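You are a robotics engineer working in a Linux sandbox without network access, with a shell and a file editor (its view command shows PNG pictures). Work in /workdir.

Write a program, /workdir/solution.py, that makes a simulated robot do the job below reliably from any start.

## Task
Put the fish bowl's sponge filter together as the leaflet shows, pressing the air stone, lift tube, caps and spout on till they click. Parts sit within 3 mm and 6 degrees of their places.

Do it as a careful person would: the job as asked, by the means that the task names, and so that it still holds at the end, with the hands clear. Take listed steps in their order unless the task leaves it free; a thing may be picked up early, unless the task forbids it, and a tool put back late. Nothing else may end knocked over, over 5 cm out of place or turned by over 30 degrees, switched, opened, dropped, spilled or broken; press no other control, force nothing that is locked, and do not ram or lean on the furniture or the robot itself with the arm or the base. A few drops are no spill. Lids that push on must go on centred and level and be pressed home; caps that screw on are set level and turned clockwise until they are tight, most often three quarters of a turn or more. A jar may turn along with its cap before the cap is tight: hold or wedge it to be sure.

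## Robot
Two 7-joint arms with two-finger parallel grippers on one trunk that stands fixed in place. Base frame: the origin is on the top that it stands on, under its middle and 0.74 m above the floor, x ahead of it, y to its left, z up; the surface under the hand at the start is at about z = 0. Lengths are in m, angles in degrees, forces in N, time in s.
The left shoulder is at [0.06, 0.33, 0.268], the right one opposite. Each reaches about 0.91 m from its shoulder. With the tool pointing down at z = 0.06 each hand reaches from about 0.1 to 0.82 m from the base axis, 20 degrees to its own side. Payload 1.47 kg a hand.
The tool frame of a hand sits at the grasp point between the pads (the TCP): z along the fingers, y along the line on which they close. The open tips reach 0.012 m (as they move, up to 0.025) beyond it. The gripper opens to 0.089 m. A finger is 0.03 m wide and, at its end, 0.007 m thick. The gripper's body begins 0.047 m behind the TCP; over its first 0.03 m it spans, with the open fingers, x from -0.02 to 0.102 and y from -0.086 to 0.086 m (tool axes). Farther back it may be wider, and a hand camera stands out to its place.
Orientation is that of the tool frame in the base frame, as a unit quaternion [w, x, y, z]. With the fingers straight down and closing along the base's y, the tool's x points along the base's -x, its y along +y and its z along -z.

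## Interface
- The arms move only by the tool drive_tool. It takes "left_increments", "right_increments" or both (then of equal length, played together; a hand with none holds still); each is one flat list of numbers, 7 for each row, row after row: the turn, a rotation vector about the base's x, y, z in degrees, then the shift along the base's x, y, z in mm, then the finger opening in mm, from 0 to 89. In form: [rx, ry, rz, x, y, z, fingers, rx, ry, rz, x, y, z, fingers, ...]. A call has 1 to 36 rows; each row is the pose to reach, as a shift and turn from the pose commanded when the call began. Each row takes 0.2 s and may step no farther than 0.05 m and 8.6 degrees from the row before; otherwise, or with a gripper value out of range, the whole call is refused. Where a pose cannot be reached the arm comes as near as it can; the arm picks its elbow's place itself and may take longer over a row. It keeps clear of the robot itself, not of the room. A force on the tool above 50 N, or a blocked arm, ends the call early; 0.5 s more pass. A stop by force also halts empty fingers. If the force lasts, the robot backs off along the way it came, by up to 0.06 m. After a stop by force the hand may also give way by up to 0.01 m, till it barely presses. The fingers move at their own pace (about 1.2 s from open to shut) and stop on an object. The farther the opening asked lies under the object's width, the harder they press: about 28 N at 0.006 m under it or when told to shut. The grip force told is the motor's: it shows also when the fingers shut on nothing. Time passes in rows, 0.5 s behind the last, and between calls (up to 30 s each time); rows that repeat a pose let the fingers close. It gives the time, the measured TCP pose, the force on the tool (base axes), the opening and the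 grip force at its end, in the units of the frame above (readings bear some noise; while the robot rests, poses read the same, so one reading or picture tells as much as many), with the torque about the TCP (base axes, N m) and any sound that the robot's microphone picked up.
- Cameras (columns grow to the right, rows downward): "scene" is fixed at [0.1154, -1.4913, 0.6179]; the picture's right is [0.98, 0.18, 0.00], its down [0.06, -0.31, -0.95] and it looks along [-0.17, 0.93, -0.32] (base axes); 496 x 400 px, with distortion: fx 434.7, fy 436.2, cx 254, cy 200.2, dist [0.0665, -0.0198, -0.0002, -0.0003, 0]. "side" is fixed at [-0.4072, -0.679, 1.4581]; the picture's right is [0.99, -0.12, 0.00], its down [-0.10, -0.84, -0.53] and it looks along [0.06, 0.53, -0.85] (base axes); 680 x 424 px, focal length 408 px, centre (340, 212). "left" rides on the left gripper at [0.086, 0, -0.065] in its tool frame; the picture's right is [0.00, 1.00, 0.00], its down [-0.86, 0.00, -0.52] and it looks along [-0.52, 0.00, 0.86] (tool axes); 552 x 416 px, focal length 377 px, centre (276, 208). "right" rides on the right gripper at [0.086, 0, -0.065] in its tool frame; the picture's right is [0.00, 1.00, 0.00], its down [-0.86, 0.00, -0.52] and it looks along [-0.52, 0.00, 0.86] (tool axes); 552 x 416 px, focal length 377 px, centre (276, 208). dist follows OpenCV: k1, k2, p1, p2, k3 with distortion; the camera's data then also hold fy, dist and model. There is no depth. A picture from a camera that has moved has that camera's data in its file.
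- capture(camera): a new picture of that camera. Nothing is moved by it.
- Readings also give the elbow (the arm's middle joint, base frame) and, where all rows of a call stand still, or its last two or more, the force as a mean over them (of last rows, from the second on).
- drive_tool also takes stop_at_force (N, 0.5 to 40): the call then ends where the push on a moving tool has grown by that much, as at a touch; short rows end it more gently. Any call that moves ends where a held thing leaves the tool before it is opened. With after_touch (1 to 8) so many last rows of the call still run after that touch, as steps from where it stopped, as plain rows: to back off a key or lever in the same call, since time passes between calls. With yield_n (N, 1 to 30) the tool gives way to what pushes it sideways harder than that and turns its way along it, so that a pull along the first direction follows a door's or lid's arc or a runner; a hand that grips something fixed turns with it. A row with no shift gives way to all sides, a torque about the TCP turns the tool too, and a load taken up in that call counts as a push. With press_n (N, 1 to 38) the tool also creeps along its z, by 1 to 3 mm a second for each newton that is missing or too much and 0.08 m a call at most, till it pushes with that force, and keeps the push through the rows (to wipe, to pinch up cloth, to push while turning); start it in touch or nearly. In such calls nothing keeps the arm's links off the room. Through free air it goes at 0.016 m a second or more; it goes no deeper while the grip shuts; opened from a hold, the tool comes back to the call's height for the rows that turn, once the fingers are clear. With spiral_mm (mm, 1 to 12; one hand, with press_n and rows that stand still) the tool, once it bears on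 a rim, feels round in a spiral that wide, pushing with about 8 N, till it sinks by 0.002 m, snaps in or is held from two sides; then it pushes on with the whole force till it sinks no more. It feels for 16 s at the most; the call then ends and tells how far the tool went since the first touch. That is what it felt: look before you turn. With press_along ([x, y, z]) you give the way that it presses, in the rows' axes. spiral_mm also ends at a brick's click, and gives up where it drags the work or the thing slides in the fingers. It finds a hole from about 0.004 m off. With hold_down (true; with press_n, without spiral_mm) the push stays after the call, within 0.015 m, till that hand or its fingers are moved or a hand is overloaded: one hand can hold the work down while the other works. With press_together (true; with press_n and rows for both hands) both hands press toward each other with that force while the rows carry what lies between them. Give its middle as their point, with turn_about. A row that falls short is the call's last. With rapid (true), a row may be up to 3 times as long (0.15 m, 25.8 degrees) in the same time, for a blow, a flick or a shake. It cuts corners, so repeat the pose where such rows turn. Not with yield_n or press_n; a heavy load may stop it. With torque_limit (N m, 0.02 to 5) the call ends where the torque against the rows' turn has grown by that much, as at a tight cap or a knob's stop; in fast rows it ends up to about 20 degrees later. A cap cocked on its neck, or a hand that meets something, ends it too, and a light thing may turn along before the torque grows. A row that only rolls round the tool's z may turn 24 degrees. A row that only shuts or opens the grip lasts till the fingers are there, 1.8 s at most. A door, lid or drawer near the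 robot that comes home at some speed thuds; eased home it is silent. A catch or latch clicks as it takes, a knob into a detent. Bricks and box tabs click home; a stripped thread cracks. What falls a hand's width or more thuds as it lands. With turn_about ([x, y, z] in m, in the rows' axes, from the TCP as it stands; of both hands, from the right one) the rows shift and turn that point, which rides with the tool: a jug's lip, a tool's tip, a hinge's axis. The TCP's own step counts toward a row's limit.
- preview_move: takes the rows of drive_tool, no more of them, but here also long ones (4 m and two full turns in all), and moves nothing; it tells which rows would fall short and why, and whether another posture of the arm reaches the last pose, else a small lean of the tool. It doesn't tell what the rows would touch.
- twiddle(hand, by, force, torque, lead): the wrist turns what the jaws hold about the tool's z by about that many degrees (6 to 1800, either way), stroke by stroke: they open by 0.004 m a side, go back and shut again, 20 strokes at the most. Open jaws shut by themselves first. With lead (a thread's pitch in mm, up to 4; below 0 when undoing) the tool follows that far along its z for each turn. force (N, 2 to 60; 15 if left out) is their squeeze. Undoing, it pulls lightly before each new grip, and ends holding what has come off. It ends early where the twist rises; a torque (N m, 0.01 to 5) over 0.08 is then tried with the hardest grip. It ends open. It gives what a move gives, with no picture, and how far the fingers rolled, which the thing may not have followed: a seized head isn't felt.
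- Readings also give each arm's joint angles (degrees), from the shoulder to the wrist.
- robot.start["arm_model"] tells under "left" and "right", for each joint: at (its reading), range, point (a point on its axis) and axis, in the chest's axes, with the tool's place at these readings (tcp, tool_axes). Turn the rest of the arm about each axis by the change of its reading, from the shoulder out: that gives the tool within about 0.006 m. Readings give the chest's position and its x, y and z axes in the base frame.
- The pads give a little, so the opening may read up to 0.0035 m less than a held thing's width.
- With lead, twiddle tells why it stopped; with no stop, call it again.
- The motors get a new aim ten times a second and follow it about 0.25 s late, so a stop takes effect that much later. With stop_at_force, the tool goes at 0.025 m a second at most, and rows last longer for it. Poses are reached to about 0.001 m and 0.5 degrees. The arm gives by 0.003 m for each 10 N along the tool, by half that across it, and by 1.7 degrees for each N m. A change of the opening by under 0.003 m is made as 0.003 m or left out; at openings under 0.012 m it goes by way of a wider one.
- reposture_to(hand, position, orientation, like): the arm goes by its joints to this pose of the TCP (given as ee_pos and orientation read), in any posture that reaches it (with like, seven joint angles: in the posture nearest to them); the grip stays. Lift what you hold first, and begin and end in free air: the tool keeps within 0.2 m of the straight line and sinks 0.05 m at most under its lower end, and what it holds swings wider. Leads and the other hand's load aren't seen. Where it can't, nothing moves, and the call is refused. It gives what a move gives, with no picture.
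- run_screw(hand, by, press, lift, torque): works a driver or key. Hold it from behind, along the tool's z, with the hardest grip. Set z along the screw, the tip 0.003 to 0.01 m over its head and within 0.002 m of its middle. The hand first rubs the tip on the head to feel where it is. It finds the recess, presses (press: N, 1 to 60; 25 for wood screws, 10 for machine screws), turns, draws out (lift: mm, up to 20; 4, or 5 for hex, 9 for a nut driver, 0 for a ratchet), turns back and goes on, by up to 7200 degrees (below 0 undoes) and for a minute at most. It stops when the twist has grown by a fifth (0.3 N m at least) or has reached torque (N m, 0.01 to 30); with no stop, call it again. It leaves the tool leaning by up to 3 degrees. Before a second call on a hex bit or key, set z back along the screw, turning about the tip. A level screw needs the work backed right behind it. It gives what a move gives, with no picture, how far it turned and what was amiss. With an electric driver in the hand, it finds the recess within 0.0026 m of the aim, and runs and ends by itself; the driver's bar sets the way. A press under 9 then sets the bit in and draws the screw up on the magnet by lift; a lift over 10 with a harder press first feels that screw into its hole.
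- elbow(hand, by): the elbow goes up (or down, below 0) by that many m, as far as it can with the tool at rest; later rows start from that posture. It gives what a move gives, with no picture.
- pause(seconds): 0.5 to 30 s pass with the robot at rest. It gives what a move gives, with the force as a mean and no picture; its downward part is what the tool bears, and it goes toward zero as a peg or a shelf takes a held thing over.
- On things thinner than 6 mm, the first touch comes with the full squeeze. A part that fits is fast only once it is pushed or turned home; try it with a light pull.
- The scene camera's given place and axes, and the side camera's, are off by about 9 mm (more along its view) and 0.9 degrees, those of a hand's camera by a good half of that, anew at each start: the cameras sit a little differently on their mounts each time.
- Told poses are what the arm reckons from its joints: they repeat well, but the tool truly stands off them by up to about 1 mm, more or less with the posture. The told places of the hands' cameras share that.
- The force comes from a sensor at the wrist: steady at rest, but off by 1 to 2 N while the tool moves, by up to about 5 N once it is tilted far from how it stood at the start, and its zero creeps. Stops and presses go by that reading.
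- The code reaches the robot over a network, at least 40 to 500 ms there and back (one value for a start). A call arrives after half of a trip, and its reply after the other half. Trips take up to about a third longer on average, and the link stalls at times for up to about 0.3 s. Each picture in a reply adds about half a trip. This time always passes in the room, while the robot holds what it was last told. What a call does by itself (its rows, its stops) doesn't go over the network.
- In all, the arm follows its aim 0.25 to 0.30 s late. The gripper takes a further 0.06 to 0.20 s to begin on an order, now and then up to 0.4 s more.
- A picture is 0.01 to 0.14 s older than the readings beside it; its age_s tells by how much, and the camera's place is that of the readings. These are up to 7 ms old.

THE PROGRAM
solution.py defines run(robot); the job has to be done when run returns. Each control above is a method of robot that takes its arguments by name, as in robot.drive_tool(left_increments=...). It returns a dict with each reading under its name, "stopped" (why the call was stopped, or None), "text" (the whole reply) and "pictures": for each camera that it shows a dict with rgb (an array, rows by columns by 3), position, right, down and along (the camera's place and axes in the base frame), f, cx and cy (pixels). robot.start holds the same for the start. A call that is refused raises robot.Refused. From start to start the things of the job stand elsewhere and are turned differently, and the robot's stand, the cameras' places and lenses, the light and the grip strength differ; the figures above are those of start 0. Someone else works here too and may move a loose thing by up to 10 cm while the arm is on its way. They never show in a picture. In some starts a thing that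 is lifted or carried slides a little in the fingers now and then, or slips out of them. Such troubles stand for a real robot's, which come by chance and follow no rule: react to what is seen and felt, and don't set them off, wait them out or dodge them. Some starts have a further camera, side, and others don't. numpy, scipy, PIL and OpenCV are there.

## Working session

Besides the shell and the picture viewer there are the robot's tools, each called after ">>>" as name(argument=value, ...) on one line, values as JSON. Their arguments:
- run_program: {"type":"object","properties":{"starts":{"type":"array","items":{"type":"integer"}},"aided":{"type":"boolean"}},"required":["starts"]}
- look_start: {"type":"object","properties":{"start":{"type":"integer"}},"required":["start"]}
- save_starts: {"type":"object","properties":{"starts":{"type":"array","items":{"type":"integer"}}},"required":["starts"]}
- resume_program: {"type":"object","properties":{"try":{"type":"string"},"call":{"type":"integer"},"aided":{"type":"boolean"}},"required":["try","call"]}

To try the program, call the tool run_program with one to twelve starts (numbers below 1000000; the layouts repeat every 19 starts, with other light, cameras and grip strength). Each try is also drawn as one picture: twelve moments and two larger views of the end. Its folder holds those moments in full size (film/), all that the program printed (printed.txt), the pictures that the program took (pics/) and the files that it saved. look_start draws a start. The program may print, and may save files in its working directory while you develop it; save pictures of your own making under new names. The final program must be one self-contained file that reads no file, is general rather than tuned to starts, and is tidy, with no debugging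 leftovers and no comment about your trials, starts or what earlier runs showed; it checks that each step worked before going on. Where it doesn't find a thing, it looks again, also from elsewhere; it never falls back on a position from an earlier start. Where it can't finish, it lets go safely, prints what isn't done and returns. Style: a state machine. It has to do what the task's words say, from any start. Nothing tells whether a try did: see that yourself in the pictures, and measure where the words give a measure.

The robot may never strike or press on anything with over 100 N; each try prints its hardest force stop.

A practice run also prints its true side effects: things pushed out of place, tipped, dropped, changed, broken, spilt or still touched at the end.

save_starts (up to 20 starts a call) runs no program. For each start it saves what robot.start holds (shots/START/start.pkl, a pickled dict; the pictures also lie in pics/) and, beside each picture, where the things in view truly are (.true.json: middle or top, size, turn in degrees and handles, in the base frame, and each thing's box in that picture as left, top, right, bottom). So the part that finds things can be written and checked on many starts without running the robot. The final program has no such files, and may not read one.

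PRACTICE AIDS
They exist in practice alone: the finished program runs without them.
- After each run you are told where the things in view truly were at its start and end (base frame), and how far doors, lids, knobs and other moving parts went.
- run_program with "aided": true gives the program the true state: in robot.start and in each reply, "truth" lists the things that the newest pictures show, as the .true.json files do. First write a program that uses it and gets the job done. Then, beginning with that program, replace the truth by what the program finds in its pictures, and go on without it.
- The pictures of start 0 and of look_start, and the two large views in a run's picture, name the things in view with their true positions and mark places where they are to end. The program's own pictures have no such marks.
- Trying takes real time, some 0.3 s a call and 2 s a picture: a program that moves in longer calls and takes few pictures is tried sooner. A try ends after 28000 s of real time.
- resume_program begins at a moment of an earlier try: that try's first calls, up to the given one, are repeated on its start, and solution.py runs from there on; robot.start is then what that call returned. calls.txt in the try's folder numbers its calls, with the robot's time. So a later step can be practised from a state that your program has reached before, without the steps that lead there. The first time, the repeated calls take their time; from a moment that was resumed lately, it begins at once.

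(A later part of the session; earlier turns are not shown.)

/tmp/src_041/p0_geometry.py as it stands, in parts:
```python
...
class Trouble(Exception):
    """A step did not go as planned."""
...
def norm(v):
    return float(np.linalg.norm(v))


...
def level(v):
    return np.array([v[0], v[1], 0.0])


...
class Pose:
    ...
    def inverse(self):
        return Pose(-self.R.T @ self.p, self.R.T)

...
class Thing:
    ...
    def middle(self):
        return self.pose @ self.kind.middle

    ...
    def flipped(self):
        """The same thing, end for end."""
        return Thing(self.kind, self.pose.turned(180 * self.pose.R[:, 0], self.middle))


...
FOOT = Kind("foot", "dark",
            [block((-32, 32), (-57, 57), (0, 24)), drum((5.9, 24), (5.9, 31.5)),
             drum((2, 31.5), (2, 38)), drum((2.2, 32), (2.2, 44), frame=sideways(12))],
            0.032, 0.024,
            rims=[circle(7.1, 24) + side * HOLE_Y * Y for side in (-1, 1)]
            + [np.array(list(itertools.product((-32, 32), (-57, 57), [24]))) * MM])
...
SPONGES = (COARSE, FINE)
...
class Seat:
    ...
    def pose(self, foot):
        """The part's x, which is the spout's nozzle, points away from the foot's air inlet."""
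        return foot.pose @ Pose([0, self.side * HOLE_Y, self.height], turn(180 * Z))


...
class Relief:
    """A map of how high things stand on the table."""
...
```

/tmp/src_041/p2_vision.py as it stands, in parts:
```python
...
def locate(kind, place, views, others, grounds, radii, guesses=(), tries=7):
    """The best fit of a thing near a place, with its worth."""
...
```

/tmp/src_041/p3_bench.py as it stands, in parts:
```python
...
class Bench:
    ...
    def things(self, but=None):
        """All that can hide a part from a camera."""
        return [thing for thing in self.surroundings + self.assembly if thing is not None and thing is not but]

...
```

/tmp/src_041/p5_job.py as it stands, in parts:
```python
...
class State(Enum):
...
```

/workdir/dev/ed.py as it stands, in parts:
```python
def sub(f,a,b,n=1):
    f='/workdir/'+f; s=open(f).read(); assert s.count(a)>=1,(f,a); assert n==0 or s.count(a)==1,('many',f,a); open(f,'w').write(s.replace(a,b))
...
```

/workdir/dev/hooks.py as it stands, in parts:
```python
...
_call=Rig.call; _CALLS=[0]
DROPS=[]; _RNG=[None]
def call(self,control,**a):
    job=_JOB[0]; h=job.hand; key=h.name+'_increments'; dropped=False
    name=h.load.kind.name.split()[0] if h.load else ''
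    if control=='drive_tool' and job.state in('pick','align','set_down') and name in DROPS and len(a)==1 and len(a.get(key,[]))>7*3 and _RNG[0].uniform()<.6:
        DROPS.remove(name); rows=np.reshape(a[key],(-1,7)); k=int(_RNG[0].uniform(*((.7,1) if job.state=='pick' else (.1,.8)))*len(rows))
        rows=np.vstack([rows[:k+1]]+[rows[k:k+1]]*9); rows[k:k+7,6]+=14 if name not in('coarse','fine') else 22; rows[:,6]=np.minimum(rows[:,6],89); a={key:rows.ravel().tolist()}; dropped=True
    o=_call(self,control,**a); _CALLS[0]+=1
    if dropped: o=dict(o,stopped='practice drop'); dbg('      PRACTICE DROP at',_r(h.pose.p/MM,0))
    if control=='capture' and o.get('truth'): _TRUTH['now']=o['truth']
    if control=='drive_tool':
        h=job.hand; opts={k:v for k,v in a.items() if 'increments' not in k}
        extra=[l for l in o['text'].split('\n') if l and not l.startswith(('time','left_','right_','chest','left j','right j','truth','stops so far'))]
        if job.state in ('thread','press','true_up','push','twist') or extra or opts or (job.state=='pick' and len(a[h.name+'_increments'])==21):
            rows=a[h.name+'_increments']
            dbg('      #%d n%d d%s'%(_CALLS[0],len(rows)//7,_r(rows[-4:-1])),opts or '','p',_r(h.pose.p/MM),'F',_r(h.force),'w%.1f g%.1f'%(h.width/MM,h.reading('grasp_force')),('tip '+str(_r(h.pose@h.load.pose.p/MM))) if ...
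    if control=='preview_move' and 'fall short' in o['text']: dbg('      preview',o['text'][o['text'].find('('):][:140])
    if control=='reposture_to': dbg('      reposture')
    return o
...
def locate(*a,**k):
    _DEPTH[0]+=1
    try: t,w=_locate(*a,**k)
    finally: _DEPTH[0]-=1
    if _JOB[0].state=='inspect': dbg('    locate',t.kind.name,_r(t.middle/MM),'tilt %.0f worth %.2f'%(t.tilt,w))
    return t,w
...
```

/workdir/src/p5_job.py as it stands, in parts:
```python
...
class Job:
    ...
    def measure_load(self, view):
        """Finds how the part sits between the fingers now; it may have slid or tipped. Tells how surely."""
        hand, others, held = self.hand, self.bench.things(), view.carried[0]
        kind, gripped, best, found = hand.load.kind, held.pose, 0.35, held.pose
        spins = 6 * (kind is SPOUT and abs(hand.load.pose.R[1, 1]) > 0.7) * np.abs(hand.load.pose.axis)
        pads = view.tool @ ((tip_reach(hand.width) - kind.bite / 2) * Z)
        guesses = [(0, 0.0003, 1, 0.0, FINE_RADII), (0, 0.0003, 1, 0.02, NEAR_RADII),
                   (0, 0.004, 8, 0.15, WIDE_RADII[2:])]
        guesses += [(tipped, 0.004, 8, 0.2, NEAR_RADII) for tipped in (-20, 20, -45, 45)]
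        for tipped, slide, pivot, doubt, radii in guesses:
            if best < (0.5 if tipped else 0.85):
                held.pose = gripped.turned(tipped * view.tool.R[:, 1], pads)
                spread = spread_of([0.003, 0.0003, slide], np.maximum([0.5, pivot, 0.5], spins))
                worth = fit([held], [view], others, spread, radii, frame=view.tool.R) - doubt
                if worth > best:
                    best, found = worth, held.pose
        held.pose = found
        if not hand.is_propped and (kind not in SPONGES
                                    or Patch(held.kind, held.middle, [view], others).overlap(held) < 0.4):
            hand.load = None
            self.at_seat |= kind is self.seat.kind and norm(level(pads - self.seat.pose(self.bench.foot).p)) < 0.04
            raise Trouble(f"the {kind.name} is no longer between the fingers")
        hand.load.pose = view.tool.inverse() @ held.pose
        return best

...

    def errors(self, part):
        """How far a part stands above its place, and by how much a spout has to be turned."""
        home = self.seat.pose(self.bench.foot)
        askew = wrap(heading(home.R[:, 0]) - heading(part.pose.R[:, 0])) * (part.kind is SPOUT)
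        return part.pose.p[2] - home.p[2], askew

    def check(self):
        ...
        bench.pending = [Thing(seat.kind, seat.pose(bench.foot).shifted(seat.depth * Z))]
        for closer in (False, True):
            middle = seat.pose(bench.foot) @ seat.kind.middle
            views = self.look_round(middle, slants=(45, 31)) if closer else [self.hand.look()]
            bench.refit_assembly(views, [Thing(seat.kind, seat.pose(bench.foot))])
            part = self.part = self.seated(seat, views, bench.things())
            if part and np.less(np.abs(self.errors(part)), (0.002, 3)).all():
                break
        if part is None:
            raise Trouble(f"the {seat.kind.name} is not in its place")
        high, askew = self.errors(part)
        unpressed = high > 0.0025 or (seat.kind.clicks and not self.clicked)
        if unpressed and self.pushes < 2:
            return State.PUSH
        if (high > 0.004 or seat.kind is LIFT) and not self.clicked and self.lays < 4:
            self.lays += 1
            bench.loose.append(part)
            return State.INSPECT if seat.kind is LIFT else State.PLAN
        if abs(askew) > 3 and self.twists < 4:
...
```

```bash
cd /workdir && sed -n 60,95p src/p4_plan.py; sed -n 117,308p src/p4_plan.py
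```

```text
        for solid in thing.kind.solids:
            enter, leave = solid.crossing(back @ eye, back.R @ (target - eye))
            if 0 < enter < min(leave, 0.95):
                return True
    return False


def purchases(part):
    """Across the part, end to end, or, for the air stone, askew, so that the closing fingers turn it."""
    kind, pose, lying = part.kind, part.pose, 60 < part.tilt < 120
    line = np.arange(0.0005, kind.length, MM)[:, None] * Z
    aim, width = (kind.length - kind.bite / 2) * Z, 2 * kind.radius
    if kind is SPOUT:
        off = (NOZZLE_LENGTH - kind.radius) / 2 * X
        on_nozzle = line[np.abs(line[:, 2] - NOZZLE_HEIGHT) < NOZZLE_RADIUS] + off
        for side in (-1, 1):
            yield Purchase(0, pose, side * Y, width, line, aim)
            yield Purchase(1.5, pose, side * X, NOZZLE_LENGTH + kind.radius, on_nozzle, NOZZLE_HEIGHT * Z + off)
    else:
        across = unit(np.cross(Z, pose.axis)) if 1 < part.tilt < 179 else Y
        across = unit(across - pose.axis * (across @ pose.axis))
        pose = Pose(pose.p, np.c_[np.cross(across, pose.axis), across, pose.axis])
        for spin in range(0, 360, 15):
            yield Purchase(0, pose @ Pose(axes=turn(spin * Z)), Y, width, line, aim)
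    for side in (-1, 1) * lying:
        if kind in TUBES + (STONE,):
            for share in (0.5, 0.6) if kind is STRAINER else (0.25, 0.5):
                yield Purchase(2, pose, side * Y, width, line, share * kind.length * Z)
        if kind not in TUBES:
            chord = np.arange(-0.6 * kind.radius, 0.61 * kind.radius, MM)[:, None] * np.cross(pose.R[2], Z)
            yield Purchase(1.5, pose, side * Z, kind.length, kind.middle + chord, kind.middle)
        for skew in (-25, -13, 13, 25) * (kind is STONE):
            turned = pose.turned(skew * Z, part.middle)
            yield Purchase(3, turned, side * Y, width, line, kind.middle, abs(skew) / 2 * MM)


class Planner:
    """Weighs ways to grip a part and to bring it to its seat, or to where it can be gripped better."""

    def __init__(self, bench, hands, active, part=None, shunned=(), lays=0):
        self.bench, self.hands, self.active, self.part = bench, hands, active, part
        self.shunned, self.lays = shunned, lays
        self.relief = bench.relief(but=part)
        self.efforts = {}

    def effort(self, hand, tool, rise=0.05):
        """How awkward it is for an arm to come down to a pose."""
        key = (hand.name, rise, *(tool.p / 0.004).round(), *tool.R.ravel().round(2))
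        if key not in self.efforts:
            self.efforts[key] = max(self.posture(hand, tool.shifted(up * Z)) for up in {0, rise})
        return self.efforts[key]

    def posture(self, hand, tool):
        joints = hand.chain.solve(tool)
        if joints is None or hand.chain.forearm_gap(joints, self.relief) < 0:
            return np.inf
        body = tool @ body_skin()[::5]
        nearness = [max(0.0, 0.1 - np.linalg.norm((body - post.pose.p)[:, :2], axis=1).min())
                    for post in self.bench.posts]
        other_shoulder = hand.chain.shoulder * [1, -1, 1] + [0, 0.06 * hand.side, 0.015]
        nearness.append(max(0.0, 0.1 - np.linalg.norm(body - other_shoulder, axis=1).min()))
        if max(nearness) > 0.022:
            return np.inf
        from_other_arm = np.linalg.norm((body - hand.chain.shoulder * [1, -1, 1])[:, :2], axis=1).min()
        nearness.append(0.8 * max(0.0, 0.145 - from_other_arm))
        refusals = sum(tool.is_near(Pose(level(pose.p) + tool.p * Z, pose.R), 0.03, 20) for pose in hand.barred)
        return hand.chain.strain(joints) + sum(nearness) / 0.012 + 3 * refusals

    def reluctance(self, tool):
        """A cost for poses that have failed before; after two failures they are out."""
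        failures = sum(tool.is_near(other, 0.02, 20) for other in self.shunned)
        return 2.5 * failures if failures < 2 else np.inf

    def shortfall(self, tool, opening):
        """How far the hand would have to rise from a pose to be clear of everything."""
        width = round(opening / MM)
        return max(0.0, 0.0007 - self.relief.gap(tool @ finger_skin(width), 0.002),
                   0.003 - self.relief.gap(tool @ bulk_skin(width), 0.004))

    def crowding(self, tool, opening):
        """A cost for coming close to things."""
        width = round(opening / MM)
        fingers = self.relief.gaps(tool @ finger_skin(width), (0.004, 0.006, 0.012))
        bulk = self.relief.gaps(tool @ bulk_skin(width), (0.008, 0.014, 0.026))
        return float(np.less(fingers, 0) @ [1.0, 0.5, 0.25] + np.less(bulk, [0.0025, 0.005, 0.008]) @ [0.8, 0.3, 0.15])

    def grasp(self, kind, purchase, axes):
        """The best place for the pads on a line of touch, coming from one direction; None if there is none."""
        pose, width = purchase.pose, purchase.width
        line, aim, tip = pose @ purchase.line, pose @ purchase.aim, tip_reach(width)
        spots = np.array([(x, 0, tip - depth) for x in np.arange(-12, 12.1, 2) * MM
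                          for depth in np.linspace(0.002, kind.bite / 2, 10)])
        touch = (line - aim) @ axes + spots[:, None]
        aside, beyond = np.abs(touch[..., 0]), touch[..., 2] - tip
        length = ((aside < 0.014) & (beyond < -0.0013) & (aside + beyond < 0.0113)).sum(1) * MM
        wanted = min(kind.bite - 0.001, len(line) * MM)
        costs = 2 * (1 - np.minimum(length / wanted, 1)) + np.abs(spots[:, 0]) / 0.02
        best = None
        for play, tight in ((0.014, 0.0), (0.009, 0.4), (0.005, 1.2)):
            if play < purchase.least_play:
                break
            tips = np.vstack([tip_skin(round(opening / MM)) for opening in (width, width + play)])
            gaps = self.relief.gaps(tips @ axes.T + (aim - spots @ axes.T)[:, None], (0.002, 0.004, 0.006))
            totals = np.where((gaps[0] > 0.0008) & (length > 0.0045),
                              costs + tight + 1.0 * (gaps[1] < 0) + 0.5 * (gaps[2] < 0), np.inf)
            k = totals.argmin()
            tool = Pose(aim - axes @ spots[k], axes)
            if np.isfinite(totals[k]) and self.shortfall(tool, width + play) == 0:
                cost = costs[k] + tight + self.crowding(tool, width + play)
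                if best is None or cost < best.cost:
                    best = Grasp(tool, Thing(kind, tool.inverse() @ pose), width, width + play, cost)
                if gaps[2][k] > 0:
                    break
        return best

    def blindness(self, hand, grasp, goal):
        """A cost for a seat that fitted parts hide from the camera while the part hovers over it."""
        if goal.seat is None:
            return 0.0
        hovering = goal.pose.shifted(goal.seat.hover * Z)
        eye = (hovering @ grasp.held.pose.inverse() @ hand.mount).p
        entry = goal.pose.p + goal.seat.depth * Z
        hiding = [thing for thing in self.bench.fitted if norm(level(thing.middle - entry)) > 0.01]
        return 0.8 * sum(is_hidden(point, eye, hiding) for point in (entry, hovering.p))

    def placing(self, hand, grasp, goals, limit):
        """The cheapest of the goals for a part in this grasp, as a plan."""
        best, options = Plan(cost=limit), []
        for goal in goals:
            tool = goal.pose @ grasp.held.pose.inverse()
            if lean(tool) < (47 if goal.seat else 53) and abs(tool.R[2, 1]) < 0.3:
                options.append((goal.onward + (1.8 if goal.seat else 1) * lean_cost(lean(tool)), goal, tool))
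        for cost, goal, tool in sorted(options, key=lambda option: option[0]):
            if cost >= best.cost:
                break
            opening = grasp.width + RELEASE
            fall = self.shortfall(tool, opening)
            if fall <= goal.fall:
                tool = tool.shifted(fall * Z)
                cost += fall / 0.012 + self.crowding(tool, opening) + self.blindness(hand, grasp, goal)
                if cost < best.cost:
                    cost += self.effort(hand, tool)
                if cost < best.cost:
                    best = Plan(hand, grasp, goal, fall, cost)
        return best

    def cheapest(self, part, goals, limit=Plan.cost, slope=0.6):
        """The cheapest plan that takes a part to one of the goals."""
        best, least = Plan(cost=limit), min(goal.onward for goal in goals)
        ups = np.array([goal.pose.R[2] for goal in goals])
        for cost, purchase, axes in approaches(part, slope):
            if cost + least > best.cost - 0.1:
                break
            if (ups @ (purchase.pose.R.T @ axes[:, 2])).min() > -np.cos(np.radians(47 if goals[0].seat else 53)):
                continue
            grasp = self.grasp(part.kind, purchase, axes)
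            if grasp is None:
                continue
            cost += grasp.cost + self.reluctance(grasp.tool)
            cost += 0.4 * (part.kind is SPOUT) * (1 - grasp.held.pose.R[0, 0])
            for hand in self.hands:
                spent = cost + 1.2 * (hand is not self.active)
                if spent + least < best.cost:
                    spent += self.effort(hand, grasp.tool)
                if spent + least < best.cost:
                    plan = self.placing(hand, grasp, goals, best.cost - spent)
                    if plan.hand:
                        plan.cost += spent
                        best = plan
        return best

    def seat_goals(self, seat):
        pose = seat.pose(self.bench.foot)
        return [Goal(pose @ Pose(axes=turn(spin * Z)), 0.018 * (seat.kind in SPONGES), seat=seat)
                for spin in (range(0, 360, 15) if seat.kind is not SPOUT else [0])]

    def goals_on(self, spot, kind, groups, following):
        """Goals on a spot, from groups of attitudes that look alike, with the cost of the best that can follow."""
        goals = []
        for group in groups:
            things = [resting(kind, axes, spot, self.bench.ground) for axes in group]
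            if self.relief.gap(things[0].pose @ kind_skin(kind), 0.004) > -0.001:
                sequel = self.cheapest(things[0], following, 22.0, 0.25) if following else Plan(cost=0.0)
                onward = sequel.cost if sequel.hand or not following else DEAD_END
                goals += [Goal(thing.pose, 0.008, onward + (1.5 + self.lays) * (thing.tilt > 45)) for thing in things]
        return goals

    def rest_goals(self, kind, seat=None, inverted=False):
        """Poses on the free board; given the seat, each with the cost of going on from there."""
        yaws = [turn(yaw * Z) for yaw in range(0, 360, 15)]
        rolls = [[SPOUT_ROLL, 90], [-SPOUT_ROLL, -90]] if kind is SPOUT else [[0, 180]]
        lying = [[yaw @ turn(90 * Y) @ turn(roll * Z) for roll in group] for yaw in yaws[::2] for group in rolls]
        standing = [[yaw] for yaw in yaws[::2]] if kind is SPOUT else [yaws] * kind.stands
        on_head = [[axes @ turn(180 * X) for axes in group] for group in standing] * inverted
        final, goals = self.seat_goals(seat) if seat else [], []
        for spot in self.bench.free_spots(self.relief):
            upright = self.goals_on(spot, kind, standing, final)
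            flat = self.goals_on(spot, kind, lying, final and (upright or final))
            goals += upright + flat + self.goals_on(spot, kind, on_head, final and (flat or final))
        return goals

    def makeshift_goals(self, held):
        """Poses on the free board for a part that can't be stood or laid from its grip, the flattest first."""
        attitudes = [tool_axes(yaw) @ turn(degrees * Y) @ held.pose.R
                     for yaw in range(0, 360, 30) for degrees in (-45, -25, 0, 25, 45)]
        things = [resting(held.kind, axes, spot, self.bench.ground)
                  for spot in self.bench.free_spots(self.relief) for axes in attitudes]
        return [Goal(thing.pose, 0.02, thing.middle[2] / 0.005) for thing in things
                if self.relief.gap(thing.corners, 0.004) > -0.001]

    def removal(self):
        """A plan that takes the part to a free spot well away from where it is. None if there is none."""
        goals = [goal for goal in self.rest_goals(self.part.kind, inverted=self.part.tilt > 120)
                 if norm(level(goal.pose.p - self.part.middle)) > 0.1]
        plan = self.cheapest(self.part, goals, 25) if goals else Plan()
        return plan if plan.hand else None

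    def plan(self, seat, lay_anew=False):
        """Straight to the seat if that goes well, else by way of a free spot. None if there is no grip."""
        direct = Plan() if lay_anew else self.cheapest(self.part, self.seat_goals(seat))
        if direct.cost > (3.5 if self.part.tilt < 45 else 5.5) + self.lays or not direct.hand:
            goals = self.rest_goals(seat.kind, seat, self.part.tilt > 120)
            limit = direct.cost - 1.5 if direct.hand else DEAD_END + 14
            staged = self.cheapest(self.part, goals, limit) if goals else Plan()
            if staged.hand:
                return staged
        return direct if direct.hand else None
```

```bash
cd /workdir && sed -n 48,56p src/p4_plan.py; grep -n "def feel" -A62 src/p1_motion.py; grep -n "def is_propped" -B1 -A6 src/p1_motion.py; grep -n "def grip" -A14 src/p1_motion.py; grep -n "def sponge" -A6 src/p0_geometry.py; sed -n 240,249p src/p0_geometry.py
```

```text
def lean(tool):
    return angle(tool.axis, -Z)


def way_out(tool):
    """The direction nearest to straight up in which the pads slide off a part."""
    return unit(Z - tool.R[:, 1] * tool.R[2, 1])


201:    def feel(self, goal, slow_end, force=LIGHT_TOUCH):
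202-        """Goes straight to a pose, slowly over the last stretch. Tells whether it got there untouched.
203-
204-        A light touch before that stretch may be the sensor's noise, so it has to be felt twice.
205-        """
206-        for _ in range(2):
207-            start = self.pose
208-            brake = start.blend(goal, max(0.0, 1 - slow_end / max(norm(goal.p - start.p), 1e-6)))
209-            rows = spaced([start, brake], 0.004, 2, ease=False) + spaced([brake, goal], 0.001, 1, ease=False)
210-            if self.drive(rows, stop_at_force=force):
211-                return True
212-            if force > self.LIGHT_TOUCH or norm(goal.p - self.pose.p) < slow_end + 0.003:
213-                break
214-        return False
215-
216-    def sink(self, way, slow_end, force):
217-        return self.feel(self.pose.shifted(-way * Z), slow_end, force)
218-
219-    def spiral(self, force):
220-        """Feels round on a rim till what the hand holds sinks in."""
221-        self.drive([self.pose] * 2, press_n=force, spiral_mm=4, press_along=[0, 0, -1])
222-
223-    def press(self, way, most, unloaded):
224-        """Pushes down in small steps till a click, keeping the push straight although the arm gives."""
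225-        line, clicks = self.pose, self.rig.clicks()
226-        outward = unit(level(line.p - self.chain.shoulder))
227-        for _ in range(30):
228-            pose, force = self.pose, self.force - unloaded
229-            if self.rig.clicks() > clicks or force[2] > most or pose.p[2] < line.p[2] - way:
230-                return
231-            aside = 0.5 * level(line.p - pose.p) + 0.00015 * level(force) - 0.0006 * outward * (force[2] > 2)
232-            if not self.drive([Pose(pose.p + aside - 0.0015 * Z, line.R)] * 2):
233-                return
234-
235-    def relax(self, unloaded):
236-        """Gives way till nothing pushes on the tool."""
237-        for _ in range(6):
238-            force = self.force - unloaded
239-            if norm(force) < 2.0:
240-                return
241-            outward = unit(level(self.pose.p - self.chain.shoulder))
242-            self.drive([self.pose.shifted(0.00015 * force + force[2] * (0.00025 * Z + 0.00018 * outward))] * 2)
243-
244-    def fingers(self, opening):
245-        self.opening = float(np.clip(opening, 0, self.OPEN))
246-        self.drive([self.pose] * 3)
247-
248-    def grip(self, opening):
249-        """Closes the fingers and waits till they are still; a sponge swings between them at first."""
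250-        self.fingers(opening)
251-        for _ in range(4):
252-            width = self.width
253-            self.rig.call("pause", seconds=1.0)
254-            if abs(self.width - width) < 0.0006:
255-                return
256-
257-    def between(self, a, b, share):
258-        """A point on the way from a to b: straight, or round the arm's own base if that is near."""
259-        base = level(self.chain.shoulder)
260-        point = a + share * (b - a)
261-        least = min(0.36, (1 - share) * norm(level(a) - base) + share * norm(level(b) - base))
262-        return point + unit(level(point) - base) * max(0, least - norm(level(point) - base))
263-
144-    @property
145:    def is_propped(self):
146-        """Whether something between the fingers pushes back."""
147-        return self.width > self.opening + 0.0025 or self.reading("grasp_force") > 1.0
148-
149-    def skin(self, opening=None):
150-        """Points all over the hand and what it holds, in the tool's frame."""
151-        width = round((self.width if opening is None else opening) / MM)
248:    def grip(self, opening):
249-        """Closes the fingers and waits till they are still; a sponge swings between them at first."""
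250-        self.fingers(opening)
251-        for _ in range(4):
252-            width = self.width
253-            self.rig.call("pause", seconds=1.0)
254-            if abs(self.width - width) < 0.0006:
255-                return
256-
257-    def between(self, a, b, share):
258-        """A point on the way from a to b: straight, or round the arm's own base if that is near."""
259-        base = level(self.chain.shoulder)
260-        point = a + share * (b - a)
261-        least = min(0.36, (1 - share) * norm(level(a) - base) + share * norm(level(b) - base))
262-        return point + unit(level(point) - base) * max(0, least - norm(level(point) - base))
221:def sponge(name, colour):
222-    return Kind(name, colour, [drum((21, 0), (22.5, 1.5), (22.5, 29.5), (21, 31))], 0.0225, 0.031,
223-                rims=[circle(7.3, 31), circle(7.3, 0)], bite=0.014, squeeze=0.012)
224-
225-
226-BOARD_TOP = 0.009
227-HOLE_Y = 0.034
STRAINER = Kind("strainer tube", "green",
                [drum((7, 20), (7, 91)), drum((9.5, 18), (9.5, 20)), drum((6.7, 0), (6.7, 18))], 0.007, 0.091,
                mark=0.017, bite=0.03, stands=False)
COARSE = sponge("coarse sponge", "dark")
FINE = sponge("fine sponge", "blue")
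CAP = Kind("cap", "dark", [drum((13.4, 0), (13.4, 11.3), (11.7, 13))], 0.0134, 0.013,
           rims=[circle(13.4, 11.3), circle(7.1, 0)], socket=0.007, bite=0.0115, clicks=True)
SPOUT = Kind("spout", "green",
             [drum((12.8, 0), (12.8, 26.2), (11, 28)), drum((6.5, 11), (6.5, 30), frame=sideways(18))],
             0.0128, 0.028, rims=[circle(9.2, 0)], socket=0.009, bite=0.022, clicks=True)
```

```bash
cd /workdir && cat > /tmp/e.py <<'E'
exec(open('/workdir/dev/ed.py').read())
sub(J,'''    def errors(self, part):
''','''    def perched(self, views):
        """The part as the views show it caught on top of the filter by its seat; None if it isn't there."""
        bench, seat = self.bench, self.seat
        tops = [Relief(bench.assembly, bench.ground.heights)]
        part, worth = max((locate(seat.kind, seat.pose(bench.foot).p + 0.012 * aside, views, bench.things(), tops,
                                  NEAR_RADII, tries=3) for aside in (0 * X, X, -X, Y, -Y)), key=lambda pair: pair[1])
        if worth < 0.45 or part.middle[2] < seat.pose(bench.foot).p[2] + seat.depth - 0.01:
            return None
        return part.flipped() if part.tilt > 90 and not seat.kind.socket else part

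    def hangs_on(self, part):
        """Whether the end of the tube that a part goes on is at the mouth of the part's hole."""
        end = self.seat.pose(self.bench.foot) @ (self.seat.depth * Z)
        return part.tilt < 40 and norm(level(part.pose.inverse() @ end)) < 0.005

    def errors(self, part):
''')
sub(J,'''        if part is None:
            raise Trouble(f"the {seat.kind.name} is not in its place")
        high, askew''','''        if part is None and seat.goes_on is not FOOT:
            part = self.part = self.perched(views)
            if part and not (seat.kind in SPONGES and self.hangs_on(part)):
                self.lay_anew = bool(seat.kind.socket)
                bench.loose.append(part)
                return State.PLAN
        if part is None:
            raise Trouble(f"the {seat.kind.name} is not in its place")
        high, askew''')
sub(J,'''self.seat.pose(self.bench.foot).p)) < 0.04''','''self.seat.pose(self.bench.foot).p)) < 0.07''')
sub(H,'''    o=_call(self,control,**a); _CALLS[0]+=1
''','''    if control=='drive_tool' and job.state=='thread' and name+'@' in DROPS and key in a:
        DROPS.remove(name+'@'); rows=np.reshape(a[key],(-1,7)); k=int(_RNG[0].uniform(0,.75)*len(rows))
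        rows=np.vstack([rows[:k+1]]+[rows[k:k+1]]*11); rows[k+1:,3:5]+=_RNG[0].normal(0,1.6,2); rows[k+3:k+10,6]+=14 if name not in('coarse','fine') else 22; rows[:,6]=np.minimum(rows[:,6],89); a={key:rows.ravel().tolist()}; dropped=True
    o=_call(self,control,**a); _CALLS[0]+=1
''')
sub(H,'''    if _JOB[0].state=='inspect': dbg''','''    if _JOB[0].state in('inspect','check'): dbg''')
E
python3 /tmp/e.py && grep -n "def flipped" -A4 src/p0_geometry.py; grep -n "^def level" -A3 src/p0_geometry.py; DROPS="'coarse@','coarse@','coarse@','fine@','fine@','fine@','cap@','cap@','cap@','spout@','spout@'" dev/build.sh 38; cat dev/brief.py | head -30
```

```text
216:    def flipped(self):
217-        """The same thing, end for end."""
218-        return Thing(self.kind, self.pose.turned(180 * self.pose.R[:, 0], self.middle))
219-
220-
41:def level(v):
42-    return np.array([v[0], v[1], 0.0])
43-
44-
2684 solution.py
# brief.py RUN from_call to_call : the log without the moves
import sys,re
on=False
for l in open(f'/workdir/runs/{sys.argv[1]}/log.txt'):
    m=re.match(r'[A-Z_]+  \[t \d+ call (\d+)',l)
    if m: on=int(sys.argv[2])<=int(m[1])<=int(sys.argv[3])
    if on and not re.match(r'\s+(#|reposture|overlap|preview)',l) and not ('nofit' in sys.argv and l.startswith('    fit')): print(l.rstrip().replace(', ',',').replace('    ',' ')[:170])
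```

>>> run_program(starts=[133,142,143,144,145,146], aided=true)

```text
start 133: the program ran to its end; ended at 1329 s after 761 calls; force stops 0; side effects: none; picture: runs/042_start133/film.png
truly, at the start (base frame, m): strainer tube middle [0.365, 0.13, 0.055], turned -90.0 degrees; coarse filter sponge middle [0.265, 0.26, 0.025], turned -8.0 degrees; fine filter sponge middle [0.435, -0.252, 0.016], turned -29.0 degrees; strainer tube middle [0.305, 0.13, 0.055], turned -90.0 degrees; coarse filter sponge middle [0.19, 0.21, 0.022], turned -113.0 degrees; fine filter sponge middle [0.182, 0.002, 0.02], turned 103.0 degrees; lift tube middle [0.365, -0.08, 0.058], turned -90.0 degrees; filter spout middle [0.169, -0.091, 0.011], turned -115.0 degrees; strainer cap middle [0.248, -0.149, 0.016], turned -167.0 degrees; filter leaflet middle [0.549, 0.078, 0.133], turned -88.0 degrees; filter foot middle [0.336, 0.025, 0.028], turned -90.0 degrees; beige work board middle [0.31, 0.025, 0.014], turned -90.0 degrees; candle cup middle [0.39, 0.345, 0.026], turned -90.0 degrees; candle cup middle [0.31, 0.345, 0.026], turned -90.0 degrees; drip dish middle [0.4, 0.42, 0.016], turned -90.0 degrees; candle cup middle [0.23, 0.345, 0.026], turned -90.0 degrees
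truly, at the end (base frame, m): strainer tube middle [0.33, -0.009, 0.061], turned -10.0 degrees; coarse filter sponge middle [0.33, -0.009, 0.051], turned -30.0 degrees; fine filter sponge middle [0.33, -0.009, 0.082], turned 153.0 degrees; strainer tube middle [0.331, 0.06, 0.061], turned 7.0 degrees; coarse filter sponge middle [0.331, 0.06, 0.051], turned -55.0 degrees; fine filter sponge middle [0.331, 0.06, 0.082], turned -62.0 degrees; lift tube middle [0.331, 0.025, 0.082], turned 91.0 degrees; filter spout middle [0.322, 0.025, 0.137], turned -91.0 degrees; strainer cap middle [0.33, -0.009, 0.105], turned 123.0 degrees; strainer cap middle [0.331, 0.06, 0.105], turned -111.0 degrees; crystal ball middle [0.23, 0.83, 0.028], turned -90.0 degrees; crystal ball middle [0.31, 0.83, 0.028], turned -90.0 degrees; pink candle middle [0.22, 0.588, 0.059], turned -90.0 degrees; crystal ball middle [0.39, 0.83, 0.028], turned -90.0 degrees; dark green work board middle [0.31, 0.625, 0.005], turned -90.0 degrees; candle block middle [0.22, 0.543, 0.022], turned -90.0 degrees
air stone fitted
lift tube fitted
strainer tube fitted
strainer tube fitted
thread: the coarse sponge does not go on
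recover: the coarse sponge is no longer between the fingers
check: the coarse sponge is not in its place
thread: the coarse sponge does not go on
recover: the coarse sponge is no longer between the fingers
check: the coarse sponge is not in its place
coarse sponge fitted
pick: the hand was stopped as it rose
recover: the coarse sponge is no longer between the fingers
coarse sponge fitted
thread: the fine sponge does not go on
recover: the fine sponge is no longer between the fingers
check: the fine sponge is not in its place
thread: the fine sponge does not go on
recover: the fine sponge is no longer between the fingers
fine sponge fitted
fine sponge fitted
thread: the cap does not go on
recover: the cap is no longer between the fingers
thread: the cap does not go on
recover: the cap is no longer between the fingers
cap fitted
cap fitted
thread: the spout does not go on
recover: the spout is no longer between the fingers
spout fitted
the filter is put together

start 142: the program ran to its end; ended at 1725 s after 990 calls; force stops 0; side effects: none; picture: runs/042_start142/film.png
truly, at the start (base frame, m): strainer tube middle [0.365, 0.18, 0.055], turned -90.0 degrees; coarse filter sponge middle [0.257, 0.301, 0.025], turned 149.0 degrees; fine filter sponge middle [0.409, -0.254, 0.016], turned 178.0 degrees; strainer tube middle [0.305, 0.18, 0.055], turned -90.0 degrees; coarse filter sponge middle [0.219, 0.091, 0.025], turned -124.0 degrees; fine filter sponge middle [0.297, -0.201, 0.021], turned 157.0 degrees; air stone middle [0.241, 0.241, 0.014], turned 126.0 degrees; lift tube middle [0.365, -0.03, 0.058], turned -90.0 degrees; filter spout middle [0.18, -0.02, 0.014], turned -17.0 degrees; strainer cap middle [0.246, 0.03, 0.016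], turned -7.0 degrees; strainer cap middle [0.182, -0.1, 0.007], turned 18.0 degrees; candle cup middle [0.39, 0.395, 0.026], turned -90.0 degrees; candle cup middle [0.31, 0.395, 0.026], turned -90.0 degrees; drip dish middle [0.4, 0.47, 0.016], turned -90.0 degrees; filter leaflet middle [0.544, 0.063, 0.133], turned -93.0 degrees; drip dish middle [0.315, 0.47, 0.016], turned -90.0 degrees
truly, at the end (base frame, m): strainer tube middle [0.331, 0.041, 0.061], turned 171.0 degrees; coarse filter sponge middle [0.331, 0.041, 0.051], turned 106.0 degrees; fine filter sponge middle [0.331, 0.041, 0.082], turned 135.0 degrees; strainer tube middle [0.331, 0.109, 0.061], turned -179.0 degrees; coarse filter sponge middle [0.331, 0.109, 0.051], turned 16.0 degrees; fine filter sponge middle [0.331, 0.109, 0.082], turned 180.0 degrees; lift tube middle [0.331, 0.075, 0.082], turned 91.0 degrees; filter spout middle [0.322, 0.075, 0.137], turned -88.0 degrees; strainer cap middle [0.331, 0.109, 0.105], turned -128.0 degrees; strainer cap middle [0.331, 0.041, 0.105], turned 16.0 degrees; pink candle middle [0.22, 0.638, 0.059], turned -90.0 degrees; crystal ball middle [0.23, 0.88, 0.028], turned -90.0 degrees; green candle middle [0.22, 0.593, 0.059], turned -90.0 degrees; crystal ball middle [0.31, 0.88, 0.028], turned -90.0 degrees; cream candle middle [0.22, 0.548, 0.059], turned -90.0 degrees; candle block middle [0.22, 0.593, 0.022], turned -90.0 degrees
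air stone fitted
lift tube fitted
strainer tube fitted
strainer tube fitted
thread: the coarse sponge does not go on
recover: the coarse sponge is no longer between the fingers
check: the coarse sponge is not in its place
thread: the coarse sponge does not go on
recover: the coarse sponge is no longer between the fingers
check: the coarse sponge is not in its place
coarse sponge fitted
coarse sponge fitted
thread: the fine sponge does not go on
recover: the fine sponge is no longer between the fingers
check: the fine sponge is not in its place
thread: the fine sponge does not go on
recover: the fine sponge is no longer between the fingers
check: the fine sponge is not in its place
fine sponge fitted
fine sponge fitted
thread: the cap does not go on
recover: the cap is no longer between the fingers
cap fitted
thread: the cap does not go on
recover: the cap is no longer between the fingers
cap fitted
thread: the spout does not go on
recover: the spout is no longer between the fingers
check: the spout is not in its place
spout fitted
the filter is put together

start 143: the program ran to its end; ended at 1380 s after 712 calls; force stops 0; side effects: none; picture: runs/042_start143/film.png
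truly, at the start (base frame, m): strainer tube middle [0.365, 0.13, 0.055], turned -90.0 degrees; coarse filter sponge middle [0.188, -0.007, 0.021], turned 26.0 degrees; fine filter sponge middle [0.347, -0.249, 0.021], turned -127.0 degrees; strainer tube middle [0.305, 0.13, 0.055], turned -90.0 degrees; coarse filter sponge middle [0.213, 0.225, 0.025], turned -123.0 degrees; fine filter sponge middle [0.189, -0.195, 0.022], turned -45.0 degrees; air stone middle [0.403, 0.245, 0.014], turned 2.0 degrees; lift tube middle [0.365, -0.08, 0.058], turned -90.0 degrees; filter spout middle [0.303, -0.141, 0.023], turned -13.0 degrees; strainer cap middle [0.336, 0.276, 0.016], turned -4.0 degrees; strainer cap middle [0.228, -0.086, 0.016], turned 162.0 degrees; candle cup middle [0.39, 0.345, 0.026], turned -90.0 degrees; filter leaflet middle [0.547, 0.018, 0.133], turned -87.0 degrees; candle cup middle [0.31, 0.345, 0.026], turned -90.0 degrees; filter foot middle [0.336, 0.025, 0.028], turned -90.0 degrees; drip dish middle [0.4, 0.42, 0.016], turned -90.0 degrees
truly, at the end (base frame, m): strainer tube middle [0.33, -0.008, 0.061], turned -11.0 degrees; coarse filter sponge middle [0.33, 0.059, 0.051], turned 18.0 degrees; fine filter sponge middle [0.329, -0.009, 0.082], turned 84.0 degrees; strainer tube middle [0.33, 0.059, 0.061], turned 5.0 degrees; coarse filter sponge middle [0.33, -0.008, 0.051], turned 176.0 degrees; fine filter sponge middle [0.33, 0.059, 0.082], turned 175.0 degrees; lift tube middle [0.33, 0.025, 0.082], turned 90.0 degrees; filter spout middle [0.322, 0.023, 0.137], turned -72.0 degrees; strainer cap middle [0.33, -0.008, 0.105], turned -2.0 degrees; strainer cap middle [0.33, 0.059, 0.105], turned 62.0 degrees; crystal ball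 middle [0.23, 0.83, 0.028], turned -90.0 degrees; crystal ball middle [0.31, 0.83, 0.028], turned -90.0 degrees; pink candle middle [0.22, 0.588, 0.059], turned -90.0 degrees; green candle middle [0.22, 0.543, 0.059], turned -90.0 degrees; crystal ball middle [0.39, 0.83, 0.028], turned -90.0 degrees; dark green work board middle [0.31, 0.625, 0.005], turned -90.0 degrees
air stone fitted
lift tube fitted
strainer tube fitted
strainer tube fitted
thread: the coarse sponge does not go on
recover: the coarse sponge is no longer between the fingers
check: the coarse sponge is not in its place
thread: the coarse sponge does not go on
recover: the coarse sponge is no longer between the fingers
check: the coarse sponge is not in its place
coarse sponge fitted
coarse sponge fitted
thread: the fine sponge does not go on
recover: the fine sponge is no longer between the fingers
check: the fine sponge is not in its place
thread: the fine sponge does not go on
recover: the fine sponge is no longer between the fingers
check: the fine sponge is not in its place
fine sponge fitted
fine sponge fitted
thread: the cap does not go on
recover: the cap is no longer between the fingers
cap fitted
thread: the cap does not go on
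recover: the cap is no longer between the fingers
cap fitted
thread: the spout does not go on
recover: the spout is no longer between the fingers
spout fitted
the filter is put together

start 144: the program ran to its end; ended at 1489 s after 819 calls; force stops 0; side effects: none; picture: runs/042_start144/film.png
truly, at the start (base frame, m): strainer tube middle [0.365, 0.13, 0.055], turned -90.0 degrees; coarse filter sponge middle [0.342, 0.249, 0.025], turned 89.0 degrees; fine filter sponge middle [0.405, -0.216, 0.025], turned 159.0 degrees; strainer tube middle [0.305, 0.13, 0.055], turned -90.0 degrees; coarse filter sponge middle [0.203, 0.204, 0.025], turned -7.0 degrees; fine filter sponge middle [0.238, -0.146, 0.025], turned 51.0 degrees; lift tube middle [0.365, -0.08, 0.058], turned -90.0 degrees; filter spout middle [0.227, -0.249, 0.014], turned -143.0 degrees; strainer cap middle [0.307, -0.166, 0.016], turned 46.0 degrees; strainer cap middle [0.291, 0.251, 0.016], turned 1.0 degrees; candle cup middle [0.39, 0.345, 0.026], turned -90.0 degrees; candle cup middle [0.31, 0.345, 0.026], turned -90.0 degrees; filter leaflet middle [0.539, 0.052, 0.133], turned -90.0 degrees; drip dish middle [0.4, 0.42, 0.016], turned -90.0 degrees; drip dish middle [0.315, 0.42, 0.016], turned -90.0 degrees; filter foot middle [0.336, 0.025, 0.028], turned -90.0 degrees
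truly, at the end (base frame, m): strainer tube middle [0.331, -0.009, 0.061], turned -11.0 degrees; coarse filter sponge middle [0.331, -0.008, 0.051], turned -75.0 degrees; fine filter sponge middle [0.331, -0.008, 0.082], turned -31.0 degrees; strainer tube middle [0.33, 0.059, 0.061], turned 43.0 degrees; coarse filter sponge middle [0.33, 0.06, 0.051], turned 170.0 degrees; fine filter sponge middle [0.33, 0.06, 0.082], turned -178.0 degrees; lift tube middle [0.33, 0.025, 0.082], turned 96.0 degrees; filter spout middle [0.322, 0.025, 0.137], turned -88.0 degrees; strainer cap middle [0.331, -0.009, 0.105], turned -67.0 degrees; strainer cap middle [0.33, 0.059, 0.105], turned -126.0 degrees; crystal ball middle [0.23, 0.83, 0.028], turned -90.0 degrees; crystal ball middle [0.31, 0.83, 0.028], turned -90.0 degrees; pink candle middle [0.22, 0.588, 0.059], turned -90.0 degrees; crystal ball middle [0.39, 0.83, 0.028], turned -90.0 degrees; dark green work board middle [0.31, 0.625, 0.005], turned -90.0 degrees; candle block middle [0.22, 0.543, 0.022], turned -90.0 degrees
air stone fitted
lift tube fitted
strainer tube fitted
strainer tube fitted
thread: the coarse sponge does not go on
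recover: the coarse sponge is no longer between the fingers
check: the coarse sponge is not in its place
set_down: something is on the spot that looked free
set_down: something is on the spot that looked free
set_down: something is on the spot that looked free
set_down: something is on the spot that looked free
set_down: something is on the spot that looked free
inspect: the coarse sponge is not where it was seen
thread: the coarse sponge does not go on
recover: the coarse sponge is no longer between the fingers
check: the coarse sponge is not in its place
coarse sponge fitted
coarse sponge fitted
thread: the fine sponge does not go on
recover: the fine sponge is no longer between the fingers
check: the fine sponge is not in its place
thread: the fine sponge does not go on
recover: the fine sponge is no longer between the fingers
check: the fine sponge is not in its place
fine sponge fitted
pick: the hand was stopped as it rose
recover: the fine sponge is no longer between the fingers
fine sponge fitted
thread: the cap does not go on
recover: the cap is no longer between the fingers
cap fitted
thread: the cap does not go on
recover: the cap is no longer between the fingers
cap fitted
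thread: the spout does not go on
recover: the spout is no longer between the fingers
spout fitted
the filter is put together

start 145: the program ran to its end; ended at 1182 s after 709 calls; force stops 0; side effects: none; picture: runs/042_start145/film.png
truly, at the start (base frame, m): strainer tube middle [0.415, 0.08, 0.055], turned -90.0 degrees; coarse filter sponge middle [0.278, 0.129, 0.025], turned -93.0 degrees; fine filter sponge middle [0.511, -0.288, 0.016], turned 47.0 degrees; strainer tube middle [0.355, 0.08, 0.055], turned -90.0 degrees; coarse filter sponge middle [0.308, 0.197, 0.025], turned -109.0 degrees; fine filter sponge middle [0.293, -0.217, 0.025], turned -151.0 degrees; lift tube middle [0.415, -0.13, 0.058], turned -90.0 degrees; filter spout middle [0.229, -0.106, 0.014], turned -40.0 degrees; strainer cap middle [0.423, 0.241, 0.013], turned 104.0 degrees; strainer cap middle [0.243, 0.2, 0.012], turned -120.0 degrees; filter leaflet middle [0.59, -0.011, 0.133], turned -88.0 degrees; filter foot middle [0.386, -0.025, 0.028], turned -90.0 degrees; beige work board middle [0.36, -0.025, 0.014], turned -90.0 degrees; candle cup middle [0.36, 0.295, 0.026], turned -90.0 degrees; candle cup middle [0.28, 0.295, 0.026], turned -90.0 degrees; candle cup middle [0.44, 0.295, 0.026], turned -90.0 degrees
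truly, at the end (base frame, m): strainer tube middle [0.38, -0.059, 0.061], turned 8.0 degrees; coarse filter sponge middle [0.38, 0.009, 0.051], turned -146.0 degrees; fine filter sponge middle [0.381, -0.058, 0.082], turned -121.0 degrees; strainer tube middle [0.38, 0.009, 0.061], turned 179.0 degrees; coarse filter sponge middle [0.38, -0.058, 0.051], turned -32.0 degrees; fine filter sponge middle [0.38, 0.009, 0.082], turned -107.0 degrees; lift tube middle [0.38, -0.025, 0.082], turned 25.0 degrees; filter spout middle [0.372, -0.025, 0.137], turned -87.0 degrees; strainer cap middle [0.38, 0.009, 0.105], turned 94.0 degrees; strainer cap middle [0.38, -0.059, 0.105], turned -172.0 degrees; crystal ball middle [0.28, 0.78, 0.028], turned -90.0 degrees; spool spacer middle [0.27, 0.6, 0.016], turned -90.0 degrees; pink candle middle [0.27, 0.538, 0.059], turned -90.0 degrees; green candle middle [0.27, 0.493, 0.059], turned -90.0 degrees
air stone fitted
lift tube fitted
strainer tube fitted
strainer tube fitted
thread: the coarse sponge does not go on
recover: the coarse sponge is no longer between the fingers
check: the coarse sponge is not in its place
thread: the coarse sponge does not go on
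recover: the coarse sponge is no longer between the fingers
check: the coarse sponge is not in its place
coarse sponge fitted
coarse sponge fitted
thread: the fine sponge does not go on
recover: the fine sponge is no longer between the fingers
check: the fine sponge is not in its place
thread: the fine sponge does not go on
recover: the fine sponge is no longer between the fingers
check: the fine sponge is not in its place
fine sponge fitted
fine sponge fitted
pick: the grip on the cap is 20 mm wide
thread: the cap does not go on
recover: the cap is no longer between the fingers
cap fitted
thread: the cap does not go on
recover: the cap is no longer between the fingers
cap fitted
thread: the spout does not go on
recover: the spout is no longer between the fingers
spout fitted
the filter is put together

start 146: the program ran to its end; ended at 715 s after 741 calls; force stops 0; side effects: none; picture: runs/042_start146/film.png
truly, at the start (base frame, m): strainer tube middle [0.365, 0.23, 0.055], turned -90.0 degrees; coarse filter sponge middle [0.343, 0.366, 0.025], turned 167.0 degrees; fine filter sponge middle [0.373, -0.19, 0.016], turned 17.0 degrees; strainer tube middle [0.305, 0.23, 0.055], turned -90.0 degrees; coarse filter sponge middle [0.27, 0.304, 0.025], turned -22.0 degrees; fine filter sponge middle [0.279, -0.143, 0.022], turned 105.0 degrees; air stone middle [0.188, -0.12, 0.005], turned 178.0 degrees; lift tube middle [0.365, 0.02, 0.058], turned -90.0 degrees; filter spout middle [0.226, 0.04, 0.023], turned 10.0 degrees; strainer cap middle [0.243, 0.11, 0.016], turned 163.0 degrees; strainer cap middle [0.215, 0.212, 0.016], turned -46.0 degrees; candle cup middle [0.39, 0.445, 0.026], turned -90.0 degrees; filter leaflet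 middle [0.536, 0.106, 0.133], turned -89.0 degrees; candle cup middle [0.31, 0.445, 0.026], turned -90.0 degrees; drip dish middle [0.4, 0.52, 0.016], turned -90.0 degrees; drip dish middle [0.315, 0.52, 0.016], turned -90.0 degrees
truly, at the end (base frame, m): strainer tube middle [0.329, 0.092, 0.061], turned -135.0 degrees; coarse filter sponge middle [0.334, -0.098, 0.031], turned -150.0 degrees; fine filter sponge middle [0.373, -0.19, 0.016], turned 17.0 degrees; strainer tube middle [0.33, 0.16, 0.061], turned 179.0 degrees; coarse filter sponge middle [0.171, 0.322, 0.023], turned 6.0 degrees; fine filter sponge middle [0.279, -0.143, 0.022], turned 106.0 degrees; lift tube middle [0.33, 0.126, 0.082], turned 89.0 degrees; filter spout middle [0.226, 0.04, 0.023], turned 10.0 degrees; strainer cap middle [0.243, 0.11, 0.016], turned 163.0 degrees; strainer cap middle [0.215, 0.212, 0.016], turned -46.0 degrees; candle cup middle [0.23, 0.445, 0.026], turned -90.0 degrees; candle cup middle [0.31, 0.445, 0.026], turned -90.0 degrees; drip dish middle [0.23, 0.52, 0.016], turned -90.0 degrees; candle cup middle [0.39, 0.445, 0.026], turned -90.0 degrees; drip dish middle [0.315, 0.52, 0.016], turned -90.0 degrees; cream candle middle [0.22, 0.598, 0.059], turned -90.0 degrees
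air stone fitted
lift tube fitted
strainer tube fitted
strainer tube fitted
thread: the coarse sponge does not go on
recover: the coarse sponge is no longer between the fingers
check: the coarse sponge is not in its place
thread: the coarse sponge does not go on
recover: the coarse sponge is no longer between the fingers
check: the coarse sponge is not in its place
set_down: the right arm was stopped on its way
recover: the coarse sponge is no longer between the fingers
pick: the right arm can't get into the open
survey: the right arm can't get into the open
survey: the right arm can't get into the open
survey: the right arm can't get into the open
survey: the right arm can't get into the open
survey: the right arm can't get into the open
survey: the right arm can't get into the open
survey: the right arm can't get into the open
survey: the right arm can't get into the open
survey: the right arm can't get into the open
survey: the right arm can't get into the open
survey: the right arm can't get into the open
survey: the right arm can't get into the open
survey: the right arm can't get into the open
survey: the right arm can't get into the open
survey: the right arm can't get into the open
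survey: the right arm can't get into the open
survey: the right arm can't get into the open
survey: the right arm can't get into the open
survey: the right arm can't get into the open
survey: the right arm can't get into the open
survey: the right arm can't get into the open
survey: the right arm can't get into the open
survey: the right arm can't get into the open
survey: the right arm can't get into the open
survey: the right arm can't get into the open
survey: the right arm can't get into the open
survey: the right arm can't get into the open
survey: the right arm can't get into the open
survey: the right arm can't get into the open
survey: the right arm can't get into the open
the right arm can't get into the open
not done: coarse sponge, coarse sponge, fine sponge, fine sponge, cap, cap, spout
```

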